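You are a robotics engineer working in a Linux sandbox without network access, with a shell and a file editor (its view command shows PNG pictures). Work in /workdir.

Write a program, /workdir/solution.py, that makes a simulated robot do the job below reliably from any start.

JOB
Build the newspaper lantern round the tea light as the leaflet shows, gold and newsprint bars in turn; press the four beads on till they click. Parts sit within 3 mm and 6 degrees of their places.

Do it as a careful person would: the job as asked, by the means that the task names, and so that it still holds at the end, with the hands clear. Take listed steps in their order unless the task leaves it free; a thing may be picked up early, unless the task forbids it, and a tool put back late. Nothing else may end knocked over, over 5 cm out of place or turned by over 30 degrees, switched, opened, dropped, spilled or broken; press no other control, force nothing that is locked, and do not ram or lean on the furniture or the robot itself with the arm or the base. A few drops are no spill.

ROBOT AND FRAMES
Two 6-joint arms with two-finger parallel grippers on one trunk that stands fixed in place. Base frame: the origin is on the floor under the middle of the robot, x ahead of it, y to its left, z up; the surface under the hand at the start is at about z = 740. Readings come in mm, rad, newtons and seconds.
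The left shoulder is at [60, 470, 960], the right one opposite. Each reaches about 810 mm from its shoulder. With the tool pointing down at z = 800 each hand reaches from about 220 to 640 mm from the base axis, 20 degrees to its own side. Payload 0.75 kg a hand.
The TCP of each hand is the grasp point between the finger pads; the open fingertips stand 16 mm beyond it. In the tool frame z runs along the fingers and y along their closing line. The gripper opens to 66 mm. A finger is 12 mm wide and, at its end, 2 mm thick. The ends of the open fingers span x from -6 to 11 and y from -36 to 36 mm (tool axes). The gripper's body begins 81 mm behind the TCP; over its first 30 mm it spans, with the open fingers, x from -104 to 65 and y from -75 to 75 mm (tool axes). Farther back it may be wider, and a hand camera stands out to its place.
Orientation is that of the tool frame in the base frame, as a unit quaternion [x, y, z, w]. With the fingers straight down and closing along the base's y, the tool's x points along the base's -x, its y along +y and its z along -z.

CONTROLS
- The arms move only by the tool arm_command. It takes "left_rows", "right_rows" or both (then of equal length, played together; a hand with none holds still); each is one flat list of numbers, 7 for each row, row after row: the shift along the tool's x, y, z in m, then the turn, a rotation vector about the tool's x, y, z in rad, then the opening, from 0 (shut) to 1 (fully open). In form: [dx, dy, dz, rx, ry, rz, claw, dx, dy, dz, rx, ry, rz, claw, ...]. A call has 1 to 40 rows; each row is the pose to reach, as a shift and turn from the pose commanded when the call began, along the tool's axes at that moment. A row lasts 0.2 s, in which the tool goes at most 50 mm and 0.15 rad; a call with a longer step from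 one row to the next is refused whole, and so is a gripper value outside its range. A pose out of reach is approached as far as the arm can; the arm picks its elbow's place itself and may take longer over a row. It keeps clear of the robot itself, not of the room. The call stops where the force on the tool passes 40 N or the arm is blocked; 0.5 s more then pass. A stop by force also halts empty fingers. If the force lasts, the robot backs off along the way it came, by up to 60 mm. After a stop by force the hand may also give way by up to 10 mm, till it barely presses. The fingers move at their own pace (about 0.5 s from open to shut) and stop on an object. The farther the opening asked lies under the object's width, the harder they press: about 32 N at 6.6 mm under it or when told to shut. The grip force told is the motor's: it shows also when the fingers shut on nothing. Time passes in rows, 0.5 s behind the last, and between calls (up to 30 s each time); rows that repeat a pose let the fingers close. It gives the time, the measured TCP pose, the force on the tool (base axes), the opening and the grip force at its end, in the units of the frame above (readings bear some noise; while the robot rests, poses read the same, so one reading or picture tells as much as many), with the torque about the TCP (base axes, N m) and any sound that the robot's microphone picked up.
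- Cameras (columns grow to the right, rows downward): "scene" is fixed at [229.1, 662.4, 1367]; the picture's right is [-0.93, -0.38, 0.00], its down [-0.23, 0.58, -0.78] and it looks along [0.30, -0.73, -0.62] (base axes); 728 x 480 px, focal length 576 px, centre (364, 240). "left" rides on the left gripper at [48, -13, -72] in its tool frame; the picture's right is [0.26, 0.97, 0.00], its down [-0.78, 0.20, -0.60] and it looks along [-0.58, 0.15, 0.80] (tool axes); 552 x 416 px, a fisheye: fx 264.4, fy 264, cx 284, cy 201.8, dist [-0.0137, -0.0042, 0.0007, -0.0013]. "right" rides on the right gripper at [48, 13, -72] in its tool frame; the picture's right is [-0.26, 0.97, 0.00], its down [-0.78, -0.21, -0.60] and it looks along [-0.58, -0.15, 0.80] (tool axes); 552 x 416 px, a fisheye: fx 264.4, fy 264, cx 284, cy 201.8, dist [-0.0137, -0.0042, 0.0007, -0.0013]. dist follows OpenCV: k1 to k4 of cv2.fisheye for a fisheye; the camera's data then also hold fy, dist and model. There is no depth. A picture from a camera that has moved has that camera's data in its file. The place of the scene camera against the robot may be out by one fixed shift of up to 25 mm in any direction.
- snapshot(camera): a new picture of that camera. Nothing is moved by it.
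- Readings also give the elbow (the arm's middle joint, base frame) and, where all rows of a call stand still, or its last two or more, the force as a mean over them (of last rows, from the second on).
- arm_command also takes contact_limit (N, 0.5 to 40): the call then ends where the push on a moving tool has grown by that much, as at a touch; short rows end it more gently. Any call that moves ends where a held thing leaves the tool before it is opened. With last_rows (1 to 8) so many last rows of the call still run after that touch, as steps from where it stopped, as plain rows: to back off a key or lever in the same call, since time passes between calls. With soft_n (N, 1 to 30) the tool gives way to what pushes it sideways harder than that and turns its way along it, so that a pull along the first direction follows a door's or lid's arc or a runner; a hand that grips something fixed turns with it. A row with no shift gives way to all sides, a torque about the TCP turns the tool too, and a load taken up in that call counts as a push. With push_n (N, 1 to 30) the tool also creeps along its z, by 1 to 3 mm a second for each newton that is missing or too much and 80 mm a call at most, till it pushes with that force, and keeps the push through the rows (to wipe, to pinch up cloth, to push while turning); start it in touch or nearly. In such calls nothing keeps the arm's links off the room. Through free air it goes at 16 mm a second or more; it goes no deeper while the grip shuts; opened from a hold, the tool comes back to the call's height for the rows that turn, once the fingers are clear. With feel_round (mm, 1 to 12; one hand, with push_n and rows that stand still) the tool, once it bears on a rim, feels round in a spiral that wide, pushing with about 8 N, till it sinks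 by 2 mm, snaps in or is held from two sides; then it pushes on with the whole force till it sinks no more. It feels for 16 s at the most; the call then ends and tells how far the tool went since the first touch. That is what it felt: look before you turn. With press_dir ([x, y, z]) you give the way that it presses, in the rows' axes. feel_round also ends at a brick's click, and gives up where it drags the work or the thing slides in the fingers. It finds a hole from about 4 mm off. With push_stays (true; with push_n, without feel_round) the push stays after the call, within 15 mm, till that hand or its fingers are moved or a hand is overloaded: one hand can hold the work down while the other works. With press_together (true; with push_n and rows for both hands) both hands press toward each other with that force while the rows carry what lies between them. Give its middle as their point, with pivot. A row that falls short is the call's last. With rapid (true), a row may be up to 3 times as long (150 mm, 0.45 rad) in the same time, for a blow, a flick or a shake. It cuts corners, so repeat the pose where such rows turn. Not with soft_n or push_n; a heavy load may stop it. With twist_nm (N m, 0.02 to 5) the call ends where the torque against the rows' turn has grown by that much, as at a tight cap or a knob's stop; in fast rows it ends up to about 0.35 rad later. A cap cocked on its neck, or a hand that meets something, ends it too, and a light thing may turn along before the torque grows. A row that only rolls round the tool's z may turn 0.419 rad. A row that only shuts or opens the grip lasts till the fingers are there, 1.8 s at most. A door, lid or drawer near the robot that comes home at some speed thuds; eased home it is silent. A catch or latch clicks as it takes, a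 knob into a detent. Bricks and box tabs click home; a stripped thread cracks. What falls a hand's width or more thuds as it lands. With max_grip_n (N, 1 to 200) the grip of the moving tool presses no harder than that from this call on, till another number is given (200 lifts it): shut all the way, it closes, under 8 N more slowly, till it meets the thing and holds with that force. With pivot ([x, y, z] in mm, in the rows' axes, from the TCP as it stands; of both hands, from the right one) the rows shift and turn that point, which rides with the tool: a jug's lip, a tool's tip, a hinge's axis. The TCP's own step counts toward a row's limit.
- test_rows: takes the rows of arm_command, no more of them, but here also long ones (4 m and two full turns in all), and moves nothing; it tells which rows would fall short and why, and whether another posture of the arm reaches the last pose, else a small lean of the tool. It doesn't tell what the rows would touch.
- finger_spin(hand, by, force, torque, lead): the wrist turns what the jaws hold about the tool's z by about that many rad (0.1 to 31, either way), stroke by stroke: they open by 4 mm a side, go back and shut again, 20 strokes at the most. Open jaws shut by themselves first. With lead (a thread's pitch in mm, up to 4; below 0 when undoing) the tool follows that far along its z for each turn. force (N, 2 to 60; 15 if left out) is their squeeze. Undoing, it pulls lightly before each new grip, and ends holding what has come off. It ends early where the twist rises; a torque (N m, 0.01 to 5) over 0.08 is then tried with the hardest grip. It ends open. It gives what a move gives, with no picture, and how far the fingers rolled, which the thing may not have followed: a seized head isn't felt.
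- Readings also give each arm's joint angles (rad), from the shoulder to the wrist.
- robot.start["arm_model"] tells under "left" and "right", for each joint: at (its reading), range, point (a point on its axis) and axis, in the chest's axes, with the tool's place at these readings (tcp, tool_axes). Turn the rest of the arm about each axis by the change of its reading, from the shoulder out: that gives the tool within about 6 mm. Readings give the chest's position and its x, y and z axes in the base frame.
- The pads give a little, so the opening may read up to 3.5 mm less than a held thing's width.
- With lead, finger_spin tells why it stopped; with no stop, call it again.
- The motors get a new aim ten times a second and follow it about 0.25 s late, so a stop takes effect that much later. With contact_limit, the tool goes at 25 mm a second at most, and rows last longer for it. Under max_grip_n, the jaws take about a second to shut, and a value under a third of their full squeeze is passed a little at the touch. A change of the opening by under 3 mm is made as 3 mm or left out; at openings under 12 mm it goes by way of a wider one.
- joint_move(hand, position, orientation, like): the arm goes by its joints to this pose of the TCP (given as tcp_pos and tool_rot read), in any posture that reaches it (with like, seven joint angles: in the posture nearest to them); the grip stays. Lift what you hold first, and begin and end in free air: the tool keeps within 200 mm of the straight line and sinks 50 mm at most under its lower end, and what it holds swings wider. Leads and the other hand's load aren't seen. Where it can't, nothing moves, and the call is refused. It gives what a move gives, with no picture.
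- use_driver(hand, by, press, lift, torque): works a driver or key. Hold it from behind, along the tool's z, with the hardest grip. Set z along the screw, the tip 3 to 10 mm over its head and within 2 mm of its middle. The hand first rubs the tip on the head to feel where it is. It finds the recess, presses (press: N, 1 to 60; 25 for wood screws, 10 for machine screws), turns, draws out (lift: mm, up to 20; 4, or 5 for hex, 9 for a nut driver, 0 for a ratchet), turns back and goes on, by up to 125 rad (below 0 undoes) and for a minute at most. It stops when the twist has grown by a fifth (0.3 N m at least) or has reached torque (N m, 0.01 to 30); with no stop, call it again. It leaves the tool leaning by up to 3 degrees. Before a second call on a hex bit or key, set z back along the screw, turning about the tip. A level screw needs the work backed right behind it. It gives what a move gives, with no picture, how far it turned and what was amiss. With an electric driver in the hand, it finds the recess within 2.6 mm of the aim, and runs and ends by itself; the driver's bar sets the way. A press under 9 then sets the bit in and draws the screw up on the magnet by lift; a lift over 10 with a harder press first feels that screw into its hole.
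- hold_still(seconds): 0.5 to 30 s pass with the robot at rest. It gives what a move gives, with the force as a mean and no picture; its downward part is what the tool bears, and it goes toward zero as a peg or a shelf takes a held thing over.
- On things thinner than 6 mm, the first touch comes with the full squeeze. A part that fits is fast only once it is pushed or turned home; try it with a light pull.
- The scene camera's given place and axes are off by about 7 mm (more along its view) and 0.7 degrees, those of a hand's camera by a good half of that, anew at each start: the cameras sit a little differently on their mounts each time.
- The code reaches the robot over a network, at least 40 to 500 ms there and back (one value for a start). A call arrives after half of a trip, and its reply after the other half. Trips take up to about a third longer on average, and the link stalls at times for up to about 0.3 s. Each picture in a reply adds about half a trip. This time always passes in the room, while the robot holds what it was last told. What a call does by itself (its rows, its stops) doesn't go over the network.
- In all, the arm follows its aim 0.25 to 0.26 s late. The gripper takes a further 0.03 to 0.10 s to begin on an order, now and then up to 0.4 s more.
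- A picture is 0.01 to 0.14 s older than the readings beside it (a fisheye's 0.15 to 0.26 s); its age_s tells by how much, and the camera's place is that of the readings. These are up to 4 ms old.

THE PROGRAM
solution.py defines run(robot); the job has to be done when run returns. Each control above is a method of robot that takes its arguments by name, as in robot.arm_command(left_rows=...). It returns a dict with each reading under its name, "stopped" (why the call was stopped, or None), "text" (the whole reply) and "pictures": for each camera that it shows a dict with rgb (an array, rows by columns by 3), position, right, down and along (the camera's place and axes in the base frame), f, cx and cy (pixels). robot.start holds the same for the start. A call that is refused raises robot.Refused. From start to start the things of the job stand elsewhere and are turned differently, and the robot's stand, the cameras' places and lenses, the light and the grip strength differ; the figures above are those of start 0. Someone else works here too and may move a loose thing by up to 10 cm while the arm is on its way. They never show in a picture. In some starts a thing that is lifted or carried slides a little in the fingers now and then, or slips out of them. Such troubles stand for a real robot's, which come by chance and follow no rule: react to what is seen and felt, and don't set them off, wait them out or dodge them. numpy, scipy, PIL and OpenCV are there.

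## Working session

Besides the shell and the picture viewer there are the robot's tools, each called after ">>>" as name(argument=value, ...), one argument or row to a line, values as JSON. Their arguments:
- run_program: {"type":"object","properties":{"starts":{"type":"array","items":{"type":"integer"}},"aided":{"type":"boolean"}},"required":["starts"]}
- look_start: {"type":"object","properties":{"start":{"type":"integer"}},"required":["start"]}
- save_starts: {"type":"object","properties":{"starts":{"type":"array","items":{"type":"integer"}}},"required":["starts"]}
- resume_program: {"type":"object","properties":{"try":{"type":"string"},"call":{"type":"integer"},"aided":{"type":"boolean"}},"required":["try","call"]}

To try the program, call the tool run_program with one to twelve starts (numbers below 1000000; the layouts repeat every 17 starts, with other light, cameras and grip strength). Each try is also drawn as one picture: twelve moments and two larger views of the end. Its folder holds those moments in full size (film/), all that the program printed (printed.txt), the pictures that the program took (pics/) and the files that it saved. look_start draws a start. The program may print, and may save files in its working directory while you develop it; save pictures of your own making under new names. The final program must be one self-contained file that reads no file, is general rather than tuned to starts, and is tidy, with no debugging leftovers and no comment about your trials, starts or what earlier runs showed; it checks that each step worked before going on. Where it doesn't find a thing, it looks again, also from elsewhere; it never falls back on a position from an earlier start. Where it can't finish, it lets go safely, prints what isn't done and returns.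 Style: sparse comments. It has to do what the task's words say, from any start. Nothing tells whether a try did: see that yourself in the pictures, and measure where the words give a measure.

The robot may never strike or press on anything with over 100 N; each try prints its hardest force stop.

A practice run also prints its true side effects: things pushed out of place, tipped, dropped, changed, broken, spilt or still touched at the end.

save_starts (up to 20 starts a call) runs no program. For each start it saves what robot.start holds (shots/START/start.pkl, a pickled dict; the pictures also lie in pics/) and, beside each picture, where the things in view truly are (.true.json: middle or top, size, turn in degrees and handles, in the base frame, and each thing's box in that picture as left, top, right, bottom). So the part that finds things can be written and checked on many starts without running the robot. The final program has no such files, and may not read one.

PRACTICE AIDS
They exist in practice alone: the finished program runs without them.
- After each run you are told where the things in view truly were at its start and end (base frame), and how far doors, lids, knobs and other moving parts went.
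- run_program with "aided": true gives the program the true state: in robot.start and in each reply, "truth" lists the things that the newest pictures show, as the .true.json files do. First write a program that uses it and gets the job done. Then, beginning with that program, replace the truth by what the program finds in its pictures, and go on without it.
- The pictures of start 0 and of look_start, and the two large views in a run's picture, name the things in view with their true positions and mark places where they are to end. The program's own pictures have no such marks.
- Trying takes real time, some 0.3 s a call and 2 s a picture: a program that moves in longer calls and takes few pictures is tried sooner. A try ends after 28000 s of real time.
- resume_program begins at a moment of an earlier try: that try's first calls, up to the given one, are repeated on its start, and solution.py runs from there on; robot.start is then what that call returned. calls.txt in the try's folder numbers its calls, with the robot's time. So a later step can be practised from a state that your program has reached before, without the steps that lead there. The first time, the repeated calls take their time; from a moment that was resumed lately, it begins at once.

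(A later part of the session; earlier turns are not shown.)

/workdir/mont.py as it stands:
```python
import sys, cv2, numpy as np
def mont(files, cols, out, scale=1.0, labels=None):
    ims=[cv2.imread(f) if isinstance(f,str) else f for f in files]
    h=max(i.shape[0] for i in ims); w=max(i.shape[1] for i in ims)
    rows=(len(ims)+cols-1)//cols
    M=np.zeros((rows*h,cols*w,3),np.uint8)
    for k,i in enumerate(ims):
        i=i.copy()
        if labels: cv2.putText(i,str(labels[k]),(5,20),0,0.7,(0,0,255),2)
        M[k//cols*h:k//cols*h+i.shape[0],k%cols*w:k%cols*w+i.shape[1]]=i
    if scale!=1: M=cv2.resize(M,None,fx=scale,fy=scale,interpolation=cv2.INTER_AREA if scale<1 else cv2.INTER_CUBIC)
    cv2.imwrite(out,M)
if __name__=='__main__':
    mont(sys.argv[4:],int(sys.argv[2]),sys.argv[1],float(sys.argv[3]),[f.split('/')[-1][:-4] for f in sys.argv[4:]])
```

```bash
cd /workdir; cut -c1-330 runs/003_start0/printed.txt | head -64; ls runs/003_start0 runs/003_start0/pics; head -5 runs/003_start0/calls.txt | cut -c1-300
```

```text
/workdir/runs/003_start0 ['.link', 'solution.py', 'printed.txt', 'pics'] 3.13.15 (main, Aug  5 2026, 12:25:43) [GCC 15.3.0] 2 ['Refused', 'start']
go right [300, -330, 1000] 6 err [-0.2  2.7 -2.1] [ 0.11  0.57 -0.23] t 1.9 real 1.77 [] None [8.5, 5.9, 3.1]
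time_s: 1.9
left_tcp_pos: [334.3, 116.3, 1040.0]
left_tool_rot: [0.0, 1.0, 0.005, -0.003]
left_wrist_force: [-2.0, 3.3, -2.7]
left_moment: [-0.27, -0.13, -0.02]
left_width: 65.9
left_grip_force: 0.0
left_joint angles: [0.911, 0.318, 0.0, 1.208, 0.0, 1.628, 0.909]
left_elbow: [151.9, 351.0, 1225.9]
right_tcp_pos: [299.8, -327.3, 997.9]
right_tool_rot: [0.002, 1.0, 0.001, -0.005]
right_wrist_force: [8.5, 5.9, 3.1]
right_moment: [-0.18, 0.25, -0.01]
right_width: 65.9
right_grip_force: 0.0
right_joint angles: [0.532, -0.232, 0.0, 2.033, 0.007, 1.351, 0.532]
right_elbow: [50.0, -476.1, 1266.0]
right joints allow a turn about the tool's z of: [2.443, -3.491]
chest position: [0.1, 0.0, 960.1]
chest axes: [[1.0, 0.0, 0.0], [0.0, 1.0, 0.0], [0.0, 0.0, 1.0]]
dict_keys(['stopped', 'text', 'time_s', 'left_tcp_pos', 'left_tool_rot', 'left_wrist_force', 'left_moment', 'left_width', 'left_grip_force', 'left_joint angles', 'left_elbow', 'right_tcp_pos', 'right_tool_rot', 'right_wrist_force', 'right_moment', 'right_width', 'right_grip_force', 'right_joint angles', 'right_elbow', "right joi
snap scene 1.31 ['stopped', 'text', 'taken', 'truth', 'pictures'] None
go left [413, 195, 900] 5 err [ 0.7 -3.2  6.9] [-0.69 -0.34  0.  ] t 4.3 real 1.6 [] None [2.4, -2.7, 4.6]
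snap left 1.77  None
go left [413, 195, 830] 2 err [ 1.  -0.9  2.1] [-0.23  0.11 -0.23] t 6.0 real 1.3 [] None [2.1, -1.6, 3.8]
snap left 1.47  None
go left [413, 195, 795] 1 err [ 0.3  1.2 -0.3] [ 0.11 -0.11  0.23] t 7.5 real 1.11 [] None [2.2, -2.1, 4.7]
snap left 1.9  None
go left [413, 195, 795] 1 err [ 0.1  0.6 -2.1] [-0.11 -0.11  0.34] t 8.9 real 1.15 [] None [2.3, -2.6, 4.4]
go left [413, 195, 900] 3 err [ -5.8   5.  -21.1] [ 1.6   2.18 -0.11] t 10.3 real 1.11 [] None [-0.7, 0.7, -6.4]
go left [508, -10, 900] 6 err [-31.2  66.2  10.9] [ 0.   -0.34 -0.34] t 12.6 real 1.79 [] None [-6.4, 6.0, 1.2]
snap left 1.77  None
go left [508, -10, 875] 3 err [-29.9  64.8  37. ] [-0.46 -0.69 -0.34] t 14.0 real 1.05 [] None [1.8, -1.1, 1.7]
snap left 1.49  None
go left [440, -10, 875] 3 err [33.5 58.9 33. ] [-0.46 -0.69 -0.34] t 15.5 real 0.73 [] None [0.2, 1.2, 1.6]
snap left 1.32  None
go left [541, 243, 900] 6 err [ -3.9  -5.2 -17.3] [0.57 1.6  0.11] t 17.9 real 2.0 [] None [21.0, -10.1, -0.9]
go left [541, 243, 800] 3 err [ 5.8 -2.3 24.8] [-1.03 -1.95  0.23] t 19.3 real 2.15 [] None [2.1, -2.0, 4.2]
snap left 1.83  None
go left [400, 243, 1000] 6 err [  3.3   1.7 -16. ] [ 0.69  1.03 -0.34] t 21.7 real 1.96 [] None [12.0, -7.6, 1.1]
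go right [351, -33, 900] 8 err [ 2.8 -1.5  3.6] [-0.11 -0.46  0.11] t 24.2 real 1.84 [] None [-10.3, -14.9, -2.5]
go right [351, -33, 800] 3 err [0.9 3.5 5.7] [ 0.23 -0.46 -0.11] t 25.7 real 1.73 [] None [1.6, 3.5, 3.5]
snap right 1.61  None
go right [351, -33, 900] 3 err [ -3.2  -4.7 -27.7] [-2.18  1.26 -0.11] t 27.5 real 1.5 [] None [-1.2, -1.1, -6.4]
go right [508, -10, 875] 5 err [-65.3  -9.   15.3] [0.23 0.23 0.34] t 29.2 real 2.0 [] None [-3.2, -3.3, 1.2]
snap right 1.48  None
go right [400, -10, 875] 5 err [  2.4   0.1 -11.7] [-0.77  0.45 -0.6 ] t 31.6 real 2.23 [] None [8.0, 17.1, -3.6]
snap right 1.48  None
{'stopped': None, 'text': 'right hand would fall short: row 1 (row 1: the arm is stretched; short by 142.0 mm and 0.0 rad; no clear posture reaches the last pose from here)', 'right hand would fall short': 'row 1 (row 1: the arm is stretched; short by 142.0 mm and 0.0 rad; no clear posture reaches the last pose from here)', 'tru
time_s: 33.6
left_tcp_pos: [400.5, 245.2, 985.1]
left_tool_rot: [0.003, 1.0, 0.008, -0.01]
left_wrist_force: [7.3, -4.3, -1.1]
left_mean force: [6.32, -3.81, -0.96]
left_moment: [-0.08, -0.06, -0.03]
left_width: 65.9
left_grip_force: 0.0
left_joint angles: [0.585, 0.202, 0.0, 1.56, -0.002, 1.405, 0.576]
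left_elbow: [159.0, 405.0, 1242.1]
right_tcp_pos: [402.4, -11.0, 862.9]
right_tool_rot: [0.002, 0.954, -0.01, 0.298]
right_wrist_force: [8.2, 15.0, -3.3]
runs/003_start0:
calls.txt
film
film.png
pics
printed.txt
solution.py

runs/003_start0/pics:
000_left.json
000_left.png
000_right.json
000_right.png
000_scene.json
000_scene.png
002_scene.json
002_scene.png
004_left.json
004_left.png
006_left.json
006_left.png
009_left.json
009_left.png
014_left.json
014_left.png
016_left.json
016_left.png
018_left.json
018_left.png
022_left.json
022_left.png
027_right.json
027_right.png
030_right.json
030_right.png
033_right.json
033_right.png
1 1.9 s arm_command
2 2.2 s snapshot
3 4.3 s arm_command
4 4.7 s snapshot
5 6.0 s arm_command
```

```bash
cd /workdir; P=runs/003_start0/pics; python3 mont.py v/a.png 3 1 $P/004_left.png $P/006_left.png $P/009_left.png $P/016_left.png $P/022_left.png $P/027_right.png $P/030_right.png $P/033_right.png $P/014_left.png
```

```text
(no output)
```

View /workdir/v/a.png

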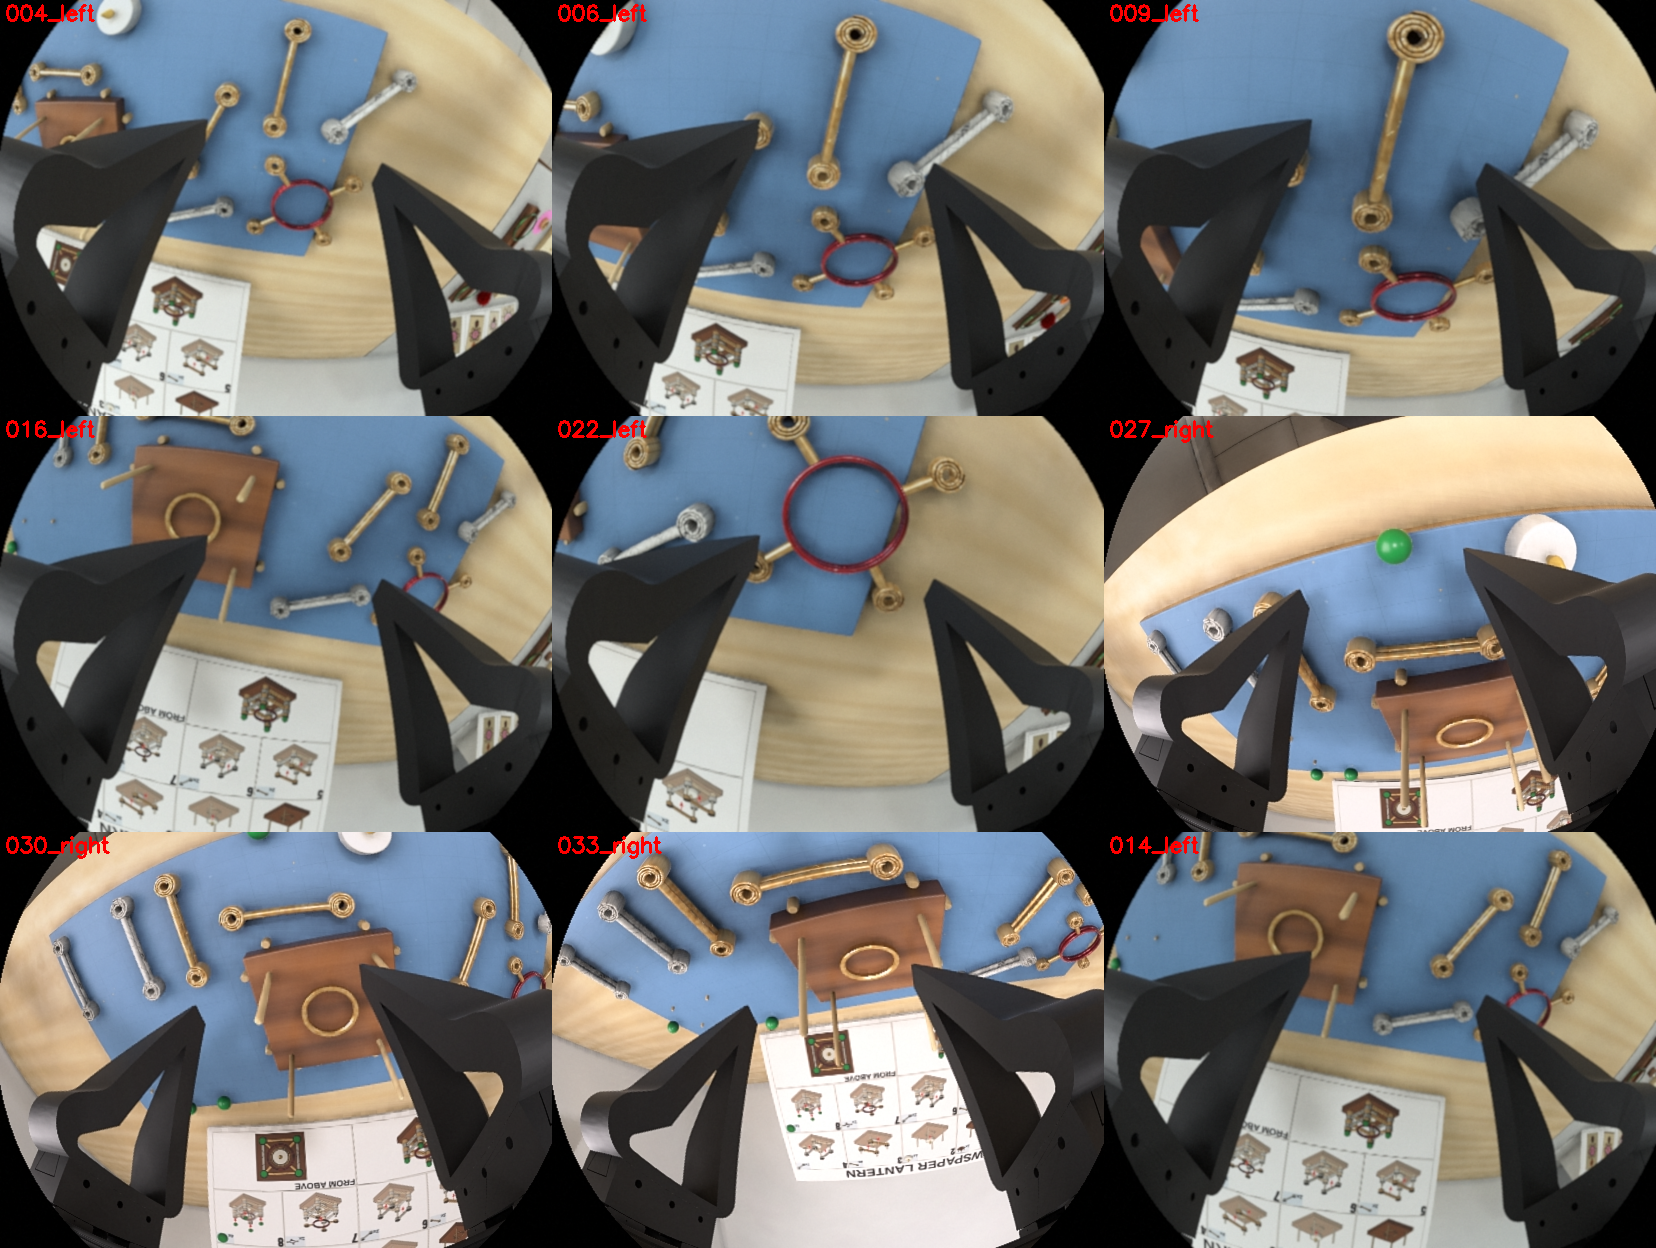

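```bash
cd /workdir; python3 -c "
from mont import *
P='runs/003_start0/pics/'
def c(f,x,y,w,s): return cv2.resize(cv2.imread(P+f+'.png')[y:y+w,x:x+w],(s,s),interpolation=cv2.INTER_CUBIC)
mont([c('009_left',265,0,100,450),c('033_right',185,110,110,450),c('033_right',305,70,110,450),c('030_right',290,50,100,450),c('027_right',250,90,80,450),c('027_right',225,200,110,450)],3,'v/a.png')
"
```

```text
(no output)
```

View /workdir/v/a.png

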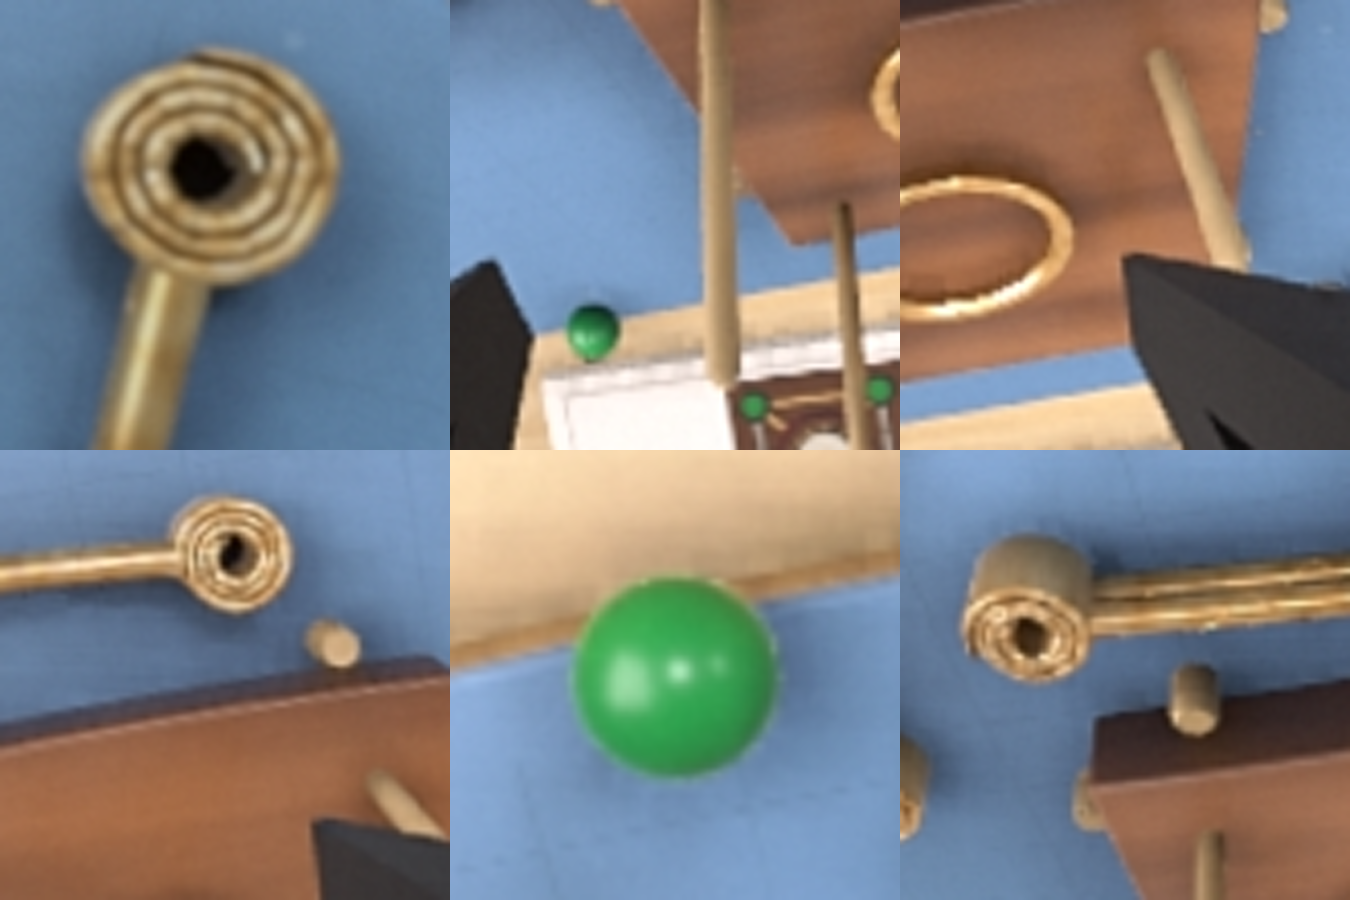

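```bash
cd /workdir; cat > kin.py <<'E'
import numpy as np
from scipy.spatial.transform import Rotation as Rot
SIDE={'left':-1.0,'right':1.0}
def rx(a): c,s=np.cos(a),np.sin(a); return np.array([[1,0,0],[0,c,-s],[0,s,c]])
def ry(a): c,s=np.cos(a),np.sin(a); return np.array([[c,0,s],[0,1,0],[-s,0,c]])
def rz(a): c,s=np.cos(a),np.sin(a); return np.array([[c,-s,0],[s,c,0],[0,0,1]])
def T(R=np.eye(3),p=(0,0,0)):
    M=np.eye(4); M[:3,:3]=R; M[:3,3]=p; return M
def inv(M): return T(M[:3,:3].T,-M[:3,:3].T@M[:3,3])
def rv(R): return Rot.from_matrix(R[:3,:3]).as_rotvec()
def rm(v): return Rot.from_rotvec(v).as_matrix()
L1=np.hypot(300,60); A1=np.arctan2(60,300); L2=300.; L3=200.
def fk(h,q):
    s=SIDE[h]; Z=rz(s*q[0]); F=Z@ry(q[1]+q[2])
    R=F@rz(s*q[3])@ry(q[4])@rz(s*q[5])
    p=np.array([60,-s*470,960])+Z@ry(q[1]+A1)[:,2]*L1+F[:,2]*L2+R[:,2]*L3
    return T(R,p)
def ik(h,M,near=None):
    s=SIDE[h]; w=M[:3,3]-L3*M[:3,2]-[60,-s*470,960]
    az=np.arctan2(w[1],w[0]); d=np.linalg.norm(w)
    c=(d*d-L1*L1-L2*L2)/(2*L1*L2)
    if abs(c)>1: return None
    e=np.arccos(c); up=np.arctan2(np.hypot(w[0],w[1]),w[2])-np.arctan2(L2*np.sin(e),L1+L2*np.cos(e))
    q1=up-A1; q2=e+A1
    W=(rz(az)@ry(q1+q2)).T@M[:3,:3]
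    return np.array([s*az,q1,q2,s*np.arctan2(W[1,2],W[0,2]),np.arccos(W[2,2]),s*np.arctan2(W[2,1],-W[2,0])])
def joints(r,h): return np.delete(np.array(r[h+'_joint angles'],float),2)
def read(r,h): return T(Rot.from_quat(r[h+'_tool_rot']).as_matrix(),r[h+'_tcp_pos'])
def jac(h,q):
    M=fk(h,q); J=np.zeros((6,6))
    for j in range(6):
        d=np.zeros(6); d[j]=1e-5; N=fk(h,q+d)
        J[:3,j]=(N[:3,3]-M[:3,3])/1e-5; J[3:,j]=rv(N[:3,:3]@M[:3,:3].T)/1e-5
    return J
DOWN=ry(np.pi)
class Arm:
    def __init__(s,robot,h):
        s.robot=robot; s.h=h; s.r=robot.start; s.op=1.0; s.cmd=read(robot.start,h); s.log=[]
    def jm(s,M):
        s.r=s.robot.joint_move(hand=s.h,position=[float(x) for x in M[:3,3]],orientation=[float(x) for x in Rot.from_matrix(M[:3,:3]).as_quat()])
        s.cmd=M.copy(); s.note([M]); return s.r
    def note(s,Ms):
        r=s.r; h=s.h
        s.log.append(dict(path=[ik(h,M) for M in Ms],qc=ik(h,s.cmd),q=joints(r,h),M=read(r,h),f=r[h+'_wrist_force'],m=r[h+'_moment'],t=r['time_s'],stopped=r['stopped'],w=r[h+'_width']))
    def rows(s,Ms,op=None,**kw):
        if op is not None: s.op=op
        rows=[]
        for M in Ms:
            D=inv(s.cmd)@M; rows+=list(D[:3,3]/1000)+list(rv(D))+[s.op]
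        s.r=s.robot.arm_command(**{s.h+'_rows':[float(x) for x in rows]},**kw)
        s.cmd=Ms[-1].copy(); s.note(Ms); return s.r
    def line(s,M,step=40,**kw):
        w=rv(s.cmd[:3,:3].T@M[:3,:3]); d=M[:3,3]-s.cmd[:3,3]
        n=int(max(1,np.ceil(np.linalg.norm(d)/step),np.ceil(np.linalg.norm(w)/0.13)))
        return s.rows([T(s.cmd[:3,:3]@rm(w*i/n),s.cmd[:3,3]+d*i/n) for i in range(1,n+1)],**kw)
E
cat > solution.py <<'E'
import sys,pickle; sys.path.insert(0,'/workdir')
from kin import *
def run(robot):
    a=Arm(robot,'right')
    M=T(rz(0.8)@ry(-0.35)@DOWN,[450,-100,900]); print(a.jm(M)['text'])
    q=ik('right',M)
    for j in range(6):
        for st in [1]*7+[-1]*10+[1]*7+[-4]:
            q=q.copy(); q[j]+=st*(0.01 if j<3 else 0.015)
            a.rows([fk('right',q)])
    for i in range(3):
        a.r=robot.hold_still(seconds=5); a.note([a.cmd])
    pickle.dump(a.log,open('log.pkl','wb'))
E
```

```text
(no output)
```

>>> run_program(
  starts=[0],
)

```text
start 0: the program ran to its end; ended at 171 s after 154 calls; force stops 0; side effects: none; picture: runs/004_start0/film.png
truly, at the start (base frame, mm): battery tea light middle [367.0, 43.0, 770.0], turned -70.0 degrees; gold bar middle [474.0, 137.0, 759.0], turned 159.0 degrees; gold bar middle [420.0, -28.0, 759.0], turned 85.0 degrees; newsprint bar middle [573.0, 123.0, 759.0], turned 114.0 degrees; newsprint bar middle [413.0, -165.0, 759.0], turned 0.0 degrees; gold bar middle [413.0, 195.0, 759.0], turned 0.0 degrees; gold bar middle [413.0, -115.0, 759.0], turned 0.0 degrees; newsprint bar middle [416.0, 274.0, 757.0], turned 139.0 degrees; newsprint bar middle [413.0, -265.0, 759.0], turned 0.0 degrees; bangle crown middle [541.0, 243.0, 756.0], turned -94.0 degrees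; top bead middle [564.0, -287.0, 760.0], turned 38.0 degrees; top bead middle [351.0, -33.0, 760.0], turned 141.0 degrees; top bead middle [621.0, -203.0, 760.0], turned -69.0 degrees; top bead middle [616.0, -151.0, 760.0], turned -47.0 degrees; lantern foot middle [508.0, -10.0, 797.0], turned -90.0 degrees; blue work board middle [488.0, -10.0, 751.0], turned -90.0 degrees
truly, at the end (base frame, mm): battery tea light middle [367.0, 43.0, 770.0], turned -70.0 degrees; gold bar middle [474.0, 137.0, 759.0], turned 159.0 degrees; gold bar middle [420.0, -28.0, 759.0], turned 85.0 degrees; newsprint bar middle [573.0, 123.0, 759.0], turned 114.0 degrees; newsprint bar middle [413.0, -165.0, 759.0], turned 0.0 degrees; gold bar middle [413.0, 195.0, 759.0], turned 0.0 degrees; gold bar middle [413.0, -115.0, 759.0], turned 0.0 degrees; newsprint bar middle [416.0, 274.0, 757.0], turned 139.0 degrees; newsprint bar middle [413.0, -265.0, 759.0], turned 0.0 degrees; bangle crown middle [541.0, 243.0, 756.0], turned -94.0 degrees; top bead middle [564.0, -287.0, 760.0], turned 38.0 degrees; top bead middle [351.0, -33.0, 760.0], turned 141.0 degrees; top bead middle [621.0, -203.0, 760.0], turned -69.0 degrees; top bead middle [616.0, -151.0, 760.0], turned -47.0 degrees; lantern foot middle [508.0, -10.0, 797.0], turned -90.0 degrees; blue work board middle [488.0, -10.0, 751.0], turned -90.0 degrees
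time_s: 1.8
left_tcp_pos: [334.4, 116.4, 1040.0]
left_tool_rot: [0.0, 1.0, 0.005, -0.003]
left_wrist_force: [-2.0, 3.2, -2.7]
left_moment: [-0.27, -0.12, -0.02]
left_width: 65.9
left_grip_force: 0.0
left_joint angles: [0.911, 0.318, 0.0, 1.208, 0.0, 1.628, 0.909]
left_elbow: [151.9, 351.0, 1225.9]
right_tcp_pos: [448.7, -100.2, 897.8]
right_tool_rot: [-0.383, 0.909, 0.066, 0.153]
right_wrist_force: [1.9, 3.0, 5.0]
right_moment: [-0.27, 0.22, 0.02]
right_width: 65.9
right_grip_force: 0.0
right_joint angles: [0.754, 0.485, 0.0, 1.466, 0.024, 0.857, -0.058]
right_elbow: [200.0, -338.1, 1198.0]
chest position: [0.1, 0.0, 960.1]
chest axes: [[1.0, 0.0, 0.0], [0.0, 1.0, 0.0], [0.0, 0.0, 1.0]]
```

```bash
cd /workdir; python3 - <<'E'
import pickle
from kin import *
np.set_printoptions(precision=1,suppress=True,linewidth=200)
L=pickle.load(open('runs/004_start0/log.pkl','rb'))
print('fk err',np.std([fk('right',l['q'])[:3,3]-l['M'][:3,3] for l in L],0),np.mean([fk('right',l['q'])[:3,3]-l['M'][:3,3] for l in L],0))
print('after jm',(L[0]['qc']-L[0]['q'])*1000)
for j in range(6):
    seg=L[25*j:25*j+26]
    q0=seg[0]['qc'][j]
    print(j,'cmd',np.array([(l['qc'][j]-q0)*1000 for l in seg]).round().astype(int))
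    print(j,'got',np.array([(l['q'][j]-q0)*1000 for l in seg]).round().astype(int))
    print(j,'tau',np.array([(jac('right',l['q']).T@np.r_[np.array(l['f'])/1000,l['m']])[j]*100 for l in seg]).round().astype(int))
    print('  others drift',(seg[-1]['q']-seg[0]['q'])*1000)
for l in L[-4:]: print(l['t'],(l['qc']-l['q'])*1000,l['M'][:3,3],l['f'],l['m'])
E
```

```text
fk err [0.3 0.3 0.3] [ 0.3  0.2 -0.6]
after jm [ -0.9 -10.   10.5  -2.4 -16.5  -0.4]
0 cmd [  0  10  20  30  40  50  60  70  60  50  40  30  20  10   0 -10 -20 -30 -20 -10   0  10  20  30  40   0]
0 got [  1   8  17  29  38  48  57  69  64  50  43  32  22  11   3  -8 -18 -25 -23 -13  -3   8  17  27  38   1]
0 tau [ 48  -7 -25 -29  -8  -3 -14 -26  50  40 -14  38  62  23  60  20  53  10 -48   1 -17   5 -18 -54 -14  57]
  others drift [  0.   5.  14.   2. -16.  -5.]
1 cmd [  0  10  20  30  40  50  60  70  60  50  40  30  20  10   0 -10 -20 -30 -20 -10   0  10  20  30  40   0]
1 got [15 19 29 42 52 63 71 82 85 85 85 80 70 61 47 40 29 19 19 19 19 19 33 42 49 47]
1 tau [  59   35  -51   79   16   33  -55  123  111   85  104  177   78  193   58  241  191  246   30  165  -46 -121   50   24 -102  160]
  others drift [ 0. 32. -7. -3. 14.  4.]
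2 cmd [  0  10  20  30  40  50  60  70  60  50  40  30  20  10   0 -10 -20 -30 -20 -10   0  10  20  30  40   0]
2 got [ -4   3  12  26  33  40  50  55  55  54  43  31  27   7   1 -11 -20 -25 -23 -21 -13  -4   7  22  33  10]
2 tau [-152 -419 -379 -341 -464  -22 -307 -334 -209  252  163  252  221  246  305  178  321  298 -118 -287 -283 -341 -354 -387 -360  210]
  others drift [  0. -12.  14.  -2.  -9.   1.]
3 cmd [  0  15  30  45  60  75  90 105  90  75  60  45  30  15   0 -15 -30 -45 -30 -15   0  15  30  45  60   0]
3 got [ -1  15  22  41  50  71  81  98  97  77  64  44  30  11   9  -6 -20 -34 -36 -20  -8   6  23  37  57   4]
3 tau [-25   5  -9  -6  -8  -3 -20  -2  11  16  11  -8   1  -6   5  11  17  14   6 -13 -19 -16 -18 -19  -2   7]
  others drift [ -2.  -6. -12.   5.   2.  -3.]
4 cmd [  0  15  30  45  60  75  90 105  90  75  60  45  30  15   0 -15 -30 -45 -30 -15   0  15  30  45  60   0]
4 got [  7  19  28  44  65  72  91 108 100  88  77  53  40  28  19  -3 -17 -29 -29 -10  -3  16  32  42  61  18]
4 tau [ -64   40   20  -44  -15 -149    1   51  -13  -18   62  -72  -76   52   53    6   -1   80 -204   78  -96    5  -20  -42  -58  -59]
  others drift [ 0. -3. -2. -2. 11.  0.]
5 cmd [  0  15  30  45  60  75  90 105  90  75  60  45  30  15   0 -15 -30 -45 -30 -15   0  15  30  45  60   0]
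5 got [ -3   4  20  34  48  60  75  89  89  72  56  46  28  11  -3  -7 -31 -41 -33 -28 -15  13  23  34  49   7]
5 tau [  4  -5  -7  -2   1 -10  -8  -7   3  -1   1  12  -6  -4  -3   7  -1   8   1  -9  -9   5   2 -10  -4   9]
  others drift [  0.   0.   2.  -5. -13.  10.]
153.8 [  1.1 -26.    1.5   2.6  -5.5  -7.4] [ 448.6 -102.1  887.3] [0.9, -1.0, -0.5] [0.07, 0.07, -0.06]
159.6 [  1.1 -26.    1.5  -1.4  -5.5  -2.4] [ 448.2 -101.8  887.2] [1.0, 1.5, 0.1] [-0.06, 0.01, 0.04]
165.4 [  1.1 -24.    1.5  -1.4  -5.5  -2.4] [ 448.1 -101.8  887.2] [0.5, 0.2, 0.1] [0.0, -0.01, -0.05]
171.2 [  1.1 -24.    1.5  -1.4  -5.5  -2.4] [ 448.1 -101.8  887.2] [0.7, 0.8, 0.0] [-0.05, -0.01, 0.01]
```

```bash
cd /workdir; cat > solution.py <<'E'
import sys,pickle; sys.path.insert(0,'/workdir')
from kin import *
def run(robot):
    a=Arm(robot,'right'); b=Arm(robot,'left')
    b.jm(T(DOWN,[450,520,850]))
    cam=robot.start['pictures']['scene']['position']; p=np.array([430,30,950.])
    y=cam-p-[0,0,60]; y/=np.linalg.norm(y); z=np.array([0,0.5,-0.85]); z-=y*(y@z); z/=np.linalg.norm(z)
    R=np.c_[np.cross(y,z),y,z]; out=[]
    for k,(ang,op) in enumerate([(0,1),(np.pi/2,1),(np.pi/2,0.1),(-np.pi/2,0.4)]):
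        a.jm(T(R@rz(ang),p)); a.rows([a.cmd]*3,op)
        out.append((read(a.r,'right'),robot.snapshot(camera='scene')['pictures']['scene'],a.r['right_width']))
    pickle.dump(out,open('shape.pkl','wb'))
    a.log=[]
    M=T(rz(0.8)@ry(-0.35)@DOWN,[450,-100,900]); a.jm(M)
    for i in range(10): a.rows([M])
    for i in range(20): a.rows([T(M[:3,:3],M[:3,3]-[0,0,i+1])])
    for i in range(20): a.rows([T(M[:3,:3],M[:3,3]-[-i,0,20])])
    for i in range(8):
        a.rows([T(M[:3,:3],M[:3,3]+[0,0,40])]); a.rows([T(M[:3,:3],M[:3,3]+[0,0,20]),T(M[:3,:3],M[:3,3]+[0,0,10]),M])
    pickle.dump(a.log,open('log.pkl','wb'))
E
```

```text
(no output)
```

>>> run_program(
  starts=[0],
  aided=true,
)

```text
start 0: the program crashed; ended at 70 s after 65 calls; force stops 0; side effects: none; picture: runs/005_start0/film.png
truly, at the start (base frame, mm): battery tea light middle [367.0, 43.0, 770.0], turned -70.0 degrees; gold bar middle [474.0, 137.0, 759.0], turned 159.0 degrees; gold bar middle [420.0, -28.0, 759.0], turned 85.0 degrees; newsprint bar middle [573.0, 123.0, 759.0], turned 114.0 degrees; newsprint bar middle [413.0, -165.0, 759.0], turned 0.0 degrees; gold bar middle [413.0, 195.0, 759.0], turned 0.0 degrees; gold bar middle [413.0, -115.0, 759.0], turned 0.0 degrees; newsprint bar middle [416.0, 274.0, 757.0], turned 139.0 degrees; newsprint bar middle [413.0, -265.0, 759.0], turned 0.0 degrees; bangle crown middle [541.0, 243.0, 756.0], turned -94.0 degrees; top bead middle [564.0, -287.0, 760.0], turned 38.0 degrees; top bead middle [351.0, -33.0, 760.0], turned 141.0 degrees; top bead middle [621.0, -203.0, 760.0], turned -69.0 degrees; top bead middle [616.0, -151.0, 760.0], turned -47.0 degrees; lantern foot middle [508.0, -10.0, 797.0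], turned -90.0 degrees; blue work board middle [488.0, -10.0, 751.0], turned -90.0 degrees
truly, at the end (base frame, mm): battery tea light middle [367.0, 43.0, 770.0], turned -70.0 degrees; gold bar middle [474.0, 137.0, 759.0], turned 159.0 degrees; gold bar middle [420.0, -28.0, 759.0], turned 85.0 degrees; newsprint bar middle [573.0, 123.0, 759.0], turned 114.0 degrees; newsprint bar middle [413.0, -165.0, 759.0], turned 0.0 degrees; gold bar middle [413.0, 195.0, 759.0], turned 0.0 degrees; gold bar middle [413.0, -115.0, 759.0], turned 0.0 degrees; newsprint bar middle [416.0, 274.0, 757.0], turned 139.0 degrees; newsprint bar middle [413.0, -265.0, 759.0], turned 0.0 degrees; bangle crown middle [541.0, 243.0, 756.0], turned -94.0 degrees; top bead middle [564.0, -287.0, 760.0], turned 38.0 degrees; top bead middle [351.0, -33.0, 760.0], turned 141.0 degrees; top bead middle [621.0, -203.0, 760.0], turned -69.0 degrees; top bead middle [616.0, -151.0, 760.0], turned -47.0 degrees; lantern foot middle [508.0, -10.0, 797.0], turned -90.0 degrees; blue work board middle [488.0, -10.0, 751.0], turned -90.0 degrees
Traceback (most recent call last):
  File "solution.py", line 19, in run
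    a.rows([T(M[:3,:3],M[:3,3]+[0,0,40])]); a.rows([T(M[:3,:3],M[:3,3]+[0,0,20]),T(M[:3,:3],M[:3,3]+[0,0,10]),M])
    ~~~~~~^^^^^^^^^^^^^^^^^^^^^^^^^^^^^^^^
  File "/workdir/kin.py", line 50, in rows
    s.r=s.robot.arm_command(**{s.h+'_rows':[float(x) for x in rows]},**kw)
        ~~~~~~~~~~~~~~~~~~~^^^^^^^^^^^^^^^^^^^^^^^^^^^^^^^^^^^^^^^^^^^^^^^
Refused: row 1 steps farther than a row can; nothing moved
```

```bash
cd /workdir; python3 - <<'E'
import pickle,cv2
from kin import *
from mont import mont
np.set_printoptions(precision=1,suppress=True,linewidth=200)
L=pickle.load(open('runs/005_start0/log.pkl','rb'))
for i,l in enumerate(L):
    if i<11 or i%2==0: print(i,fk('right',l['qc'])[:3,3]-[450,-100,900],l['M'][:3,3]-[450,-100,900],((l['qc']-l['q'])*1000).round())
S=pickle.load(open('runs/005_start0/shape.pkl','rb')); ims=[]
for k,(M,p,w) in enumerate(S):
    u,v=np.meshgrid(np.arange(-130,130,0.4),np.arange(-260,40,0.4))
    P=np.stack([u,0*u,v] if k==0 else [0*u,u,v],-1)@M[:3,:3].T+M[:3,3]-p['position']
    z=P@p['along']; im=cv2.remap(p['rgb'][...,::-1].copy(),(p['cx']+p['f']*(P@p['right'])/z).astype('f4'),(p['cy']+p['f']*(P@p['down'])/z).astype('f4'),cv2.INTER_CUBIC)
    im=(255*(im/255.)**0.6).astype('u1')
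    for g in range(-120,130,20):
        for gz in range(-260,40,20): cv2.circle(im,(int((g+130)/0.4),int((gz+260)/0.4)),2,(0,0,255) if g and gz else (255,0,0),-1)
    ims.append(im)
mont(ims[:3],3,'v/a.png',0.85)
E
```

```text
Traceback (most recent call last):
  File "<stdin>", line 5, in <module>
FileNotFoundError: [Errno 2] No such file or directory: 'runs/005_start0/log.pkl'
```

View /workdir/v/a.png

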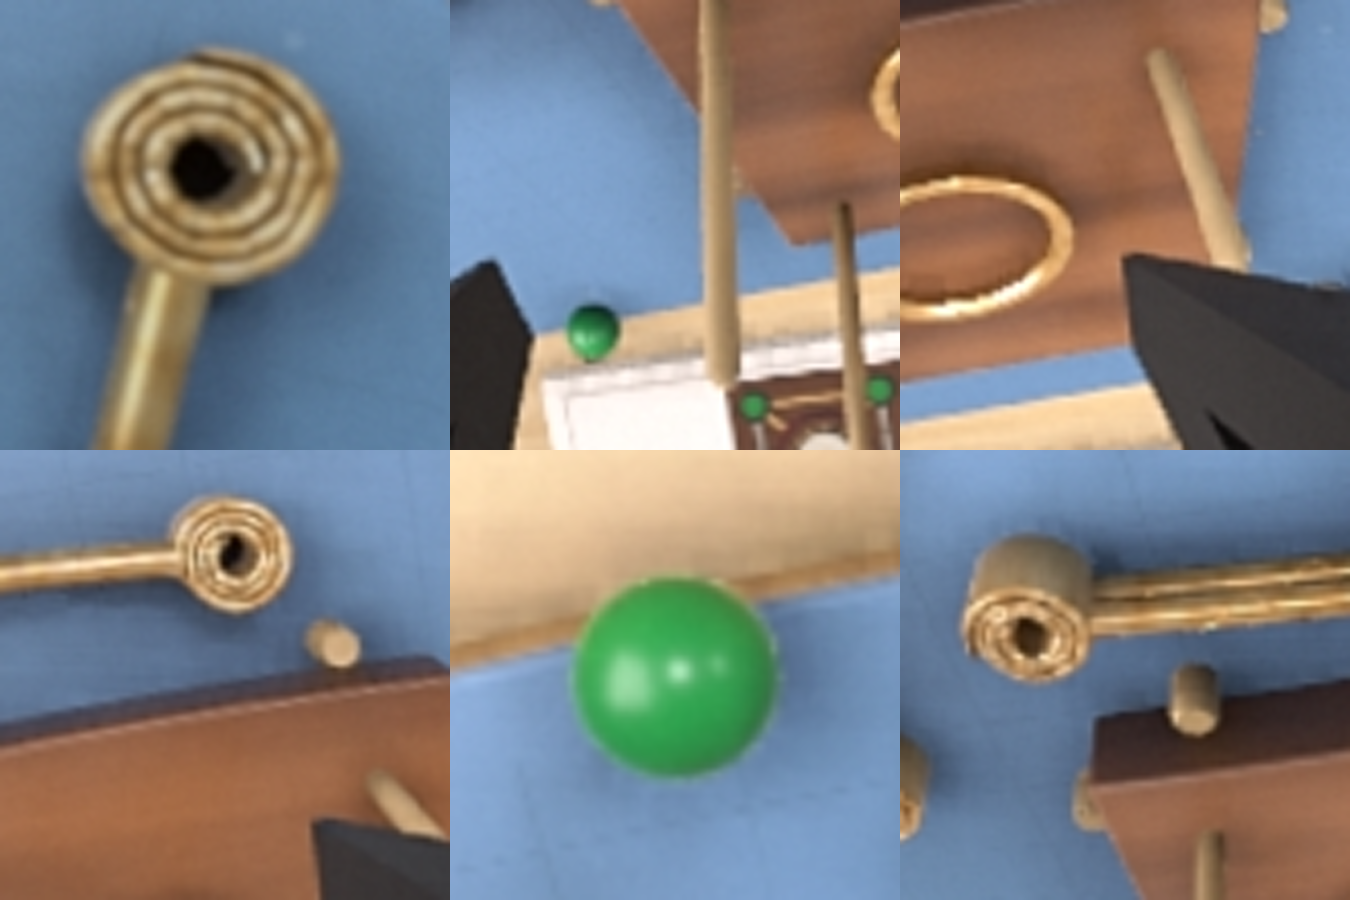

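```bash
cd /workdir; cat > solution.py <<'E'
import sys,pickle; sys.path.insert(0,'/workdir')
from kin import *
def run(robot):
    a=Arm(robot,'right')
    M=T(rz(0.8)@ry(-0.35)@DOWN,[450,-100,900]); a.jm(M)
    for i in range(8): a.rows([M])
    for i in range(16): a.rows([T(M[:3,:3],M[:3,3]-[0,0,i+1])])
    for i in range(16): a.rows([T(M[:3,:3],M[:3,3]-[-i,0,16])])
    for i in range(6):
        a.line(T(M[:3,:3],M[:3,3]+[0,0,40])); a.rows([T(M[:3,:3],M[:3,3]+[0,0,20]),T(M[:3,:3],M[:3,3]+[0,0,10]),M])
    for i in range(6):
        a.line(T(M[:3,:3],M[:3,3]+[0,0,40])); a.rows([T(M[:3,:3],M[:3,3]+[0,0,z]) for z in range(36,-1,-2)])
    pickle.dump(a.log,open('log.pkl','wb'))
E
python3 - <<'E'
import pickle,cv2
from kin import *
from mont import mont
S=pickle.load(open('runs/005_start0/shape.pkl','rb')); ims=[]
for k,(M,p,w) in enumerate(S):
    u,v=np.meshgrid(np.arange(-130,130,0.4),np.arange(-260,40,0.4))
    P=np.stack([u,0*u,v] if k==0 else [0*u,u,v],-1)@M[:3,:3].T+M[:3,3]-p['position']
    z=P@p['along']; im=cv2.remap(p['rgb'][...,::-1].copy(),(p['cx']+p['f']*(P@p['right'])/z).astype('f4'),(p['cy']+p['f']*(P@p['down'])/z).astype('f4'),cv2.INTER_CUBIC)
    im=(255*(im/255.)**0.6).astype('u1')
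    for g in range(-120,130,20):
        for gz in range(-260,40,20): cv2.circle(im,(int((g+130)/0.4),int((gz+260)/0.4)),2,(0,0,255) if g and gz else (255,0,0),-1)
    ims.append(im)
mont(ims[:3],3,'v/a.png',0.85)
E
```

```text
(no output)
```

View /workdir/v/a.png

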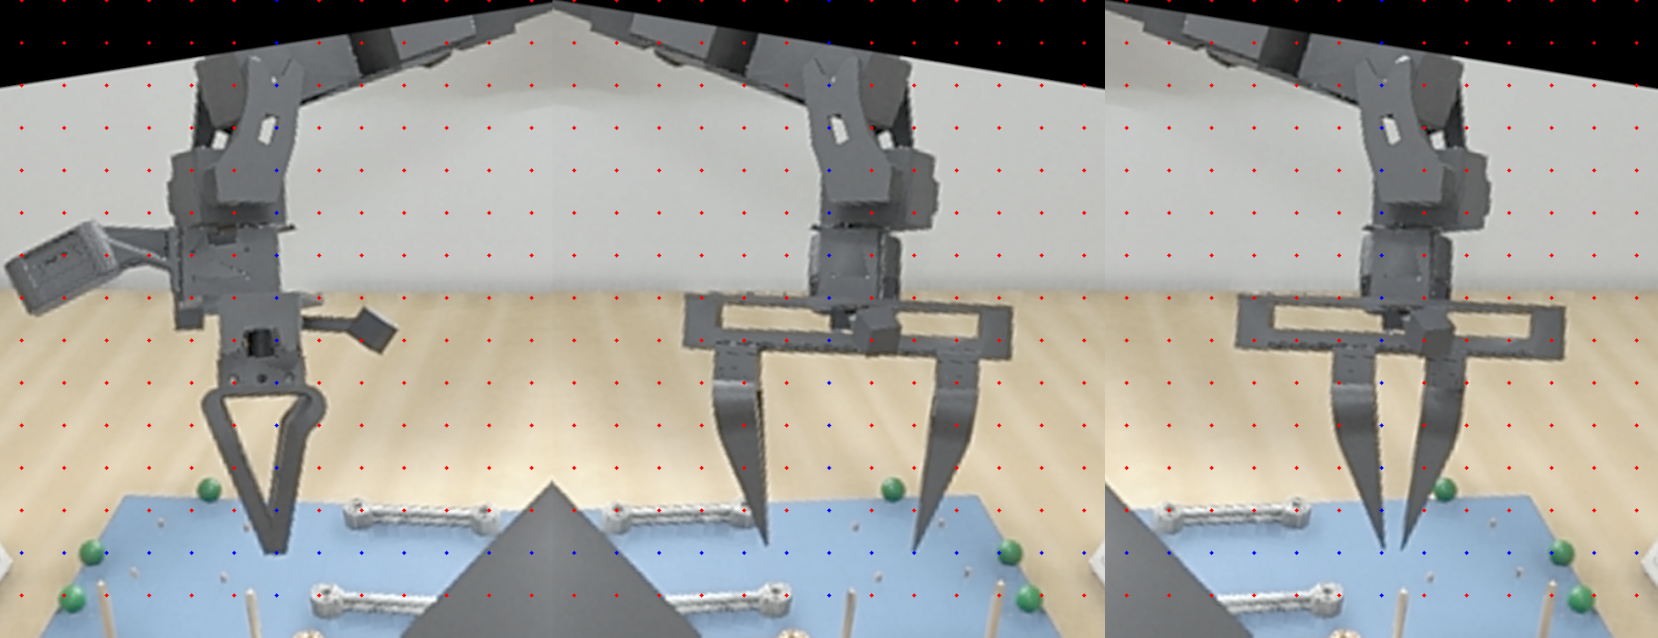

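>>> run_program(
  starts=[0],
  aided=true,
)

```text
start 0: the program ran to its end; ended at 90 s after 65 calls; force stops 0; side effects: none; picture: runs/006_start0/film.png
truly, at the start (base frame, mm): battery tea light middle [367.0, 43.0, 770.0], turned -70.0 degrees; gold bar middle [474.0, 137.0, 759.0], turned 159.0 degrees; gold bar middle [420.0, -28.0, 759.0], turned 85.0 degrees; newsprint bar middle [573.0, 123.0, 759.0], turned 114.0 degrees; newsprint bar middle [413.0, -165.0, 759.0], turned 0.0 degrees; gold bar middle [413.0, 195.0, 759.0], turned 0.0 degrees; gold bar middle [413.0, -115.0, 759.0], turned 0.0 degrees; newsprint bar middle [416.0, 274.0, 757.0], turned 139.0 degrees; newsprint bar middle [413.0, -265.0, 759.0], turned 0.0 degrees; bangle crown middle [541.0, 243.0, 756.0], turned -94.0 degrees; top bead middle [564.0, -287.0, 760.0], turned 38.0 degrees; top bead middle [351.0, -33.0, 760.0], turned 141.0 degrees; top bead middle [621.0, -203.0, 760.0], turned -69.0 degrees; top bead middle [616.0, -151.0, 760.0], turned -47.0 degrees; lantern foot middle [508.0, -10.0, 797.0], turned -90.0 degrees; blue work board middle [488.0, -10.0, 751.0], turned -90.0 degrees
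truly, at the end (base frame, mm): battery tea light middle [367.0, 43.0, 770.0], turned -70.0 degrees; gold bar middle [474.0, 137.0, 759.0], turned 159.0 degrees; gold bar middle [420.0, -28.0, 759.0], turned 85.0 degrees; newsprint bar middle [573.0, 123.0, 759.0], turned 114.0 degrees; newsprint bar middle [413.0, -165.0, 759.0], turned 0.0 degrees; gold bar middle [413.0, 195.0, 759.0], turned 0.0 degrees; gold bar middle [413.0, -115.0, 759.0], turned 0.0 degrees; newsprint bar middle [416.0, 274.0, 757.0], turned 139.0 degrees; newsprint bar middle [413.0, -265.0, 759.0], turned 0.0 degrees; bangle crown middle [541.0, 243.0, 756.0], turned -94.0 degrees; top bead middle [564.0, -287.0, 760.0], turned 38.0 degrees; top bead middle [351.0, -33.0, 760.0], turned 141.0 degrees; top bead middle [621.0, -203.0, 760.0], turned -69.0 degrees; top bead middle [616.0, -151.0, 760.0], turned -47.0 degrees; lantern foot middle [508.0, -10.0, 797.0], turned -90.0 degrees; blue work board middle [488.0, -10.0, 751.0], turned -90.0 degrees
```

```bash
cd /workdir; python3 - <<'E'
import pickle,cv2
from kin import *
np.set_printoptions(precision=1,suppress=True,linewidth=200)
L=pickle.load(open('runs/006_start0/log.pkl','rb'))
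for i,l in enumerate(L):
    if i<9 or i%2==0: print(i,fk('right',l['qc'])[:3,3]-[450,-100,900],l['M'][:3,3]-[450,-100,900],((l['qc']-l['q'])*1000).round().astype(int))
E
```

```text
0 [0. 0. 0.] [-1.3 -0.4 -2.9] [-1 -8  4  1 -5 -6]
1 [0. 0. 0.] [-1.1 -0.6 -3.8] [-1 -8  2  1 -4 -6]
2 [0. 0. 0.] [-1.1 -0.7 -4.2] [-1 -8  2  1 -4 -6]
3 [0. 0. 0.] [-1.5 -0.9 -4.3] [-1 -8  0  1 -4 -6]
4 [0. 0. 0.] [-1.6 -1.  -4.6] [-1 -8  0  1 -4 -6]
5 [0. 0. 0.] [-1.5 -1.1 -4.9] [-1 -8  0  1 -2 -6]
6 [0. 0. 0.] [-1.6 -1.2 -5.2] [ -1 -10  -1   1  -2  -6]
7 [0. 0. 0.] [-1.8 -1.2 -5.4] [ -1 -10  -1   1  -2  -6]
8 [0. 0. 0.] [-1.8 -1.3 -5.6] [ -1 -10  -1   1  -2  -6]
10 [ 0. -0. -2.] [-1.5 -1.1 -6.4] [-1 -9  1  1 -6 -7]
12 [ 0.  0. -4.] [-1.4 -1.  -6.8] [-1 -7  2  1 -8 -5]
14 [ 0.  0. -6.] [-1.1 -0.9 -7.9] [-1 -6  1  1 -7 -5]
16 [ 0.  0. -8.] [ -1.1  -1.1 -11. ] [-1 -7  3  1 -7 -5]
18 [  0.   0. -10.] [ -0.7  -0.8 -13.2] [-1 -8  3  1 -5 -5]
20 [  0.   0. -12.] [ -1.1  -0.9 -15. ] [-1 -8  4  1 -9 -5]
22 [  0.  -0. -14.] [ -0.8  -0.8 -16.9] [-1 -7  2  1 -5 -6]
24 [  0.  -0. -16.] [ -0.9  -0.7 -18.8] [-1 -8  4  1 -8 -6]
26 [  1.  -0. -16.] [ -1.   -0.8 -19.7] [-2 -5 -2  2 -4 -8]
28 [  3.  -0. -16.] [ -1.   -1.7 -23.1] [-3 -8 -9  1 -1 -7]
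30 [  5.  -0. -16.] [  1.7  -1.9 -22.9] [ -1  -7 -10   2   1  -6]
32 [  7.   0. -16.] [  3.7  -1.4 -22.9] [ -2 -10  -6   1  -1  -7]
34 [  9.   0. -16.] [  5.1  -1.8 -22.4] [ -2  -7 -10   2   0  -8]
36 [ 11.  -0. -16.] [  7.   -1.7 -22.9] [-3 -7 -9  1  1 -9]
38 [ 13.  -0. -16.] [  8.9  -1.2 -22.4] [ -3  -6 -10   3   1 -10]
40 [ 15.  -0. -16.] [ 11.1  -1.  -22.6] [ -5  -8  -7   2  -1 -11]
42 [0. 0. 0.] [ 0.7  0.3 -0.1] [  1 -10  18  -1 -19   0]
44 [0. 0. 0.] [ 0.   1.  -1.9] [ -1 -12  16   1 -16   0]
46 [0. 0. 0.] [-0.4  0.4 -1.8] [ -1 -10  13   1 -14   1]
48 [0. 0. 0.] [ 0.1  0.9 -0.7] [ -1 -10  18   1 -18   1]
50 [0. 0. 0.] [-0.7 -0.1  0.3] [ -1  -7  14   1 -19   1]
52 [0. 0. 0.] [-0.9  0.  -2.1] [ -1  -8  11   1 -12   0]
54 [0. 0. 0.] [-0.4  0.6 -1.3] [ -1 -10  14   1 -16   1]
56 [0. 0. 0.] [-0.3  0.5 -0.7] [ -1 -10  16   1 -18   1]
58 [0. 0. 0.] [-0.1  0.2 -1.1] [ -1 -10  14  -1 -16   1]
60 [0. 0. 0.] [-0.1  0.5 -1.2] [ -1 -10  14   1 -16   1]
62 [0. 0. 0.] [-0.3  0.3 -0.9] [ -1 -10  14   1 -16   1]
64 [0. 0. 0.] [-0.3  0.4 -1.2] [ -1 -10  14   1 -16   1]
```

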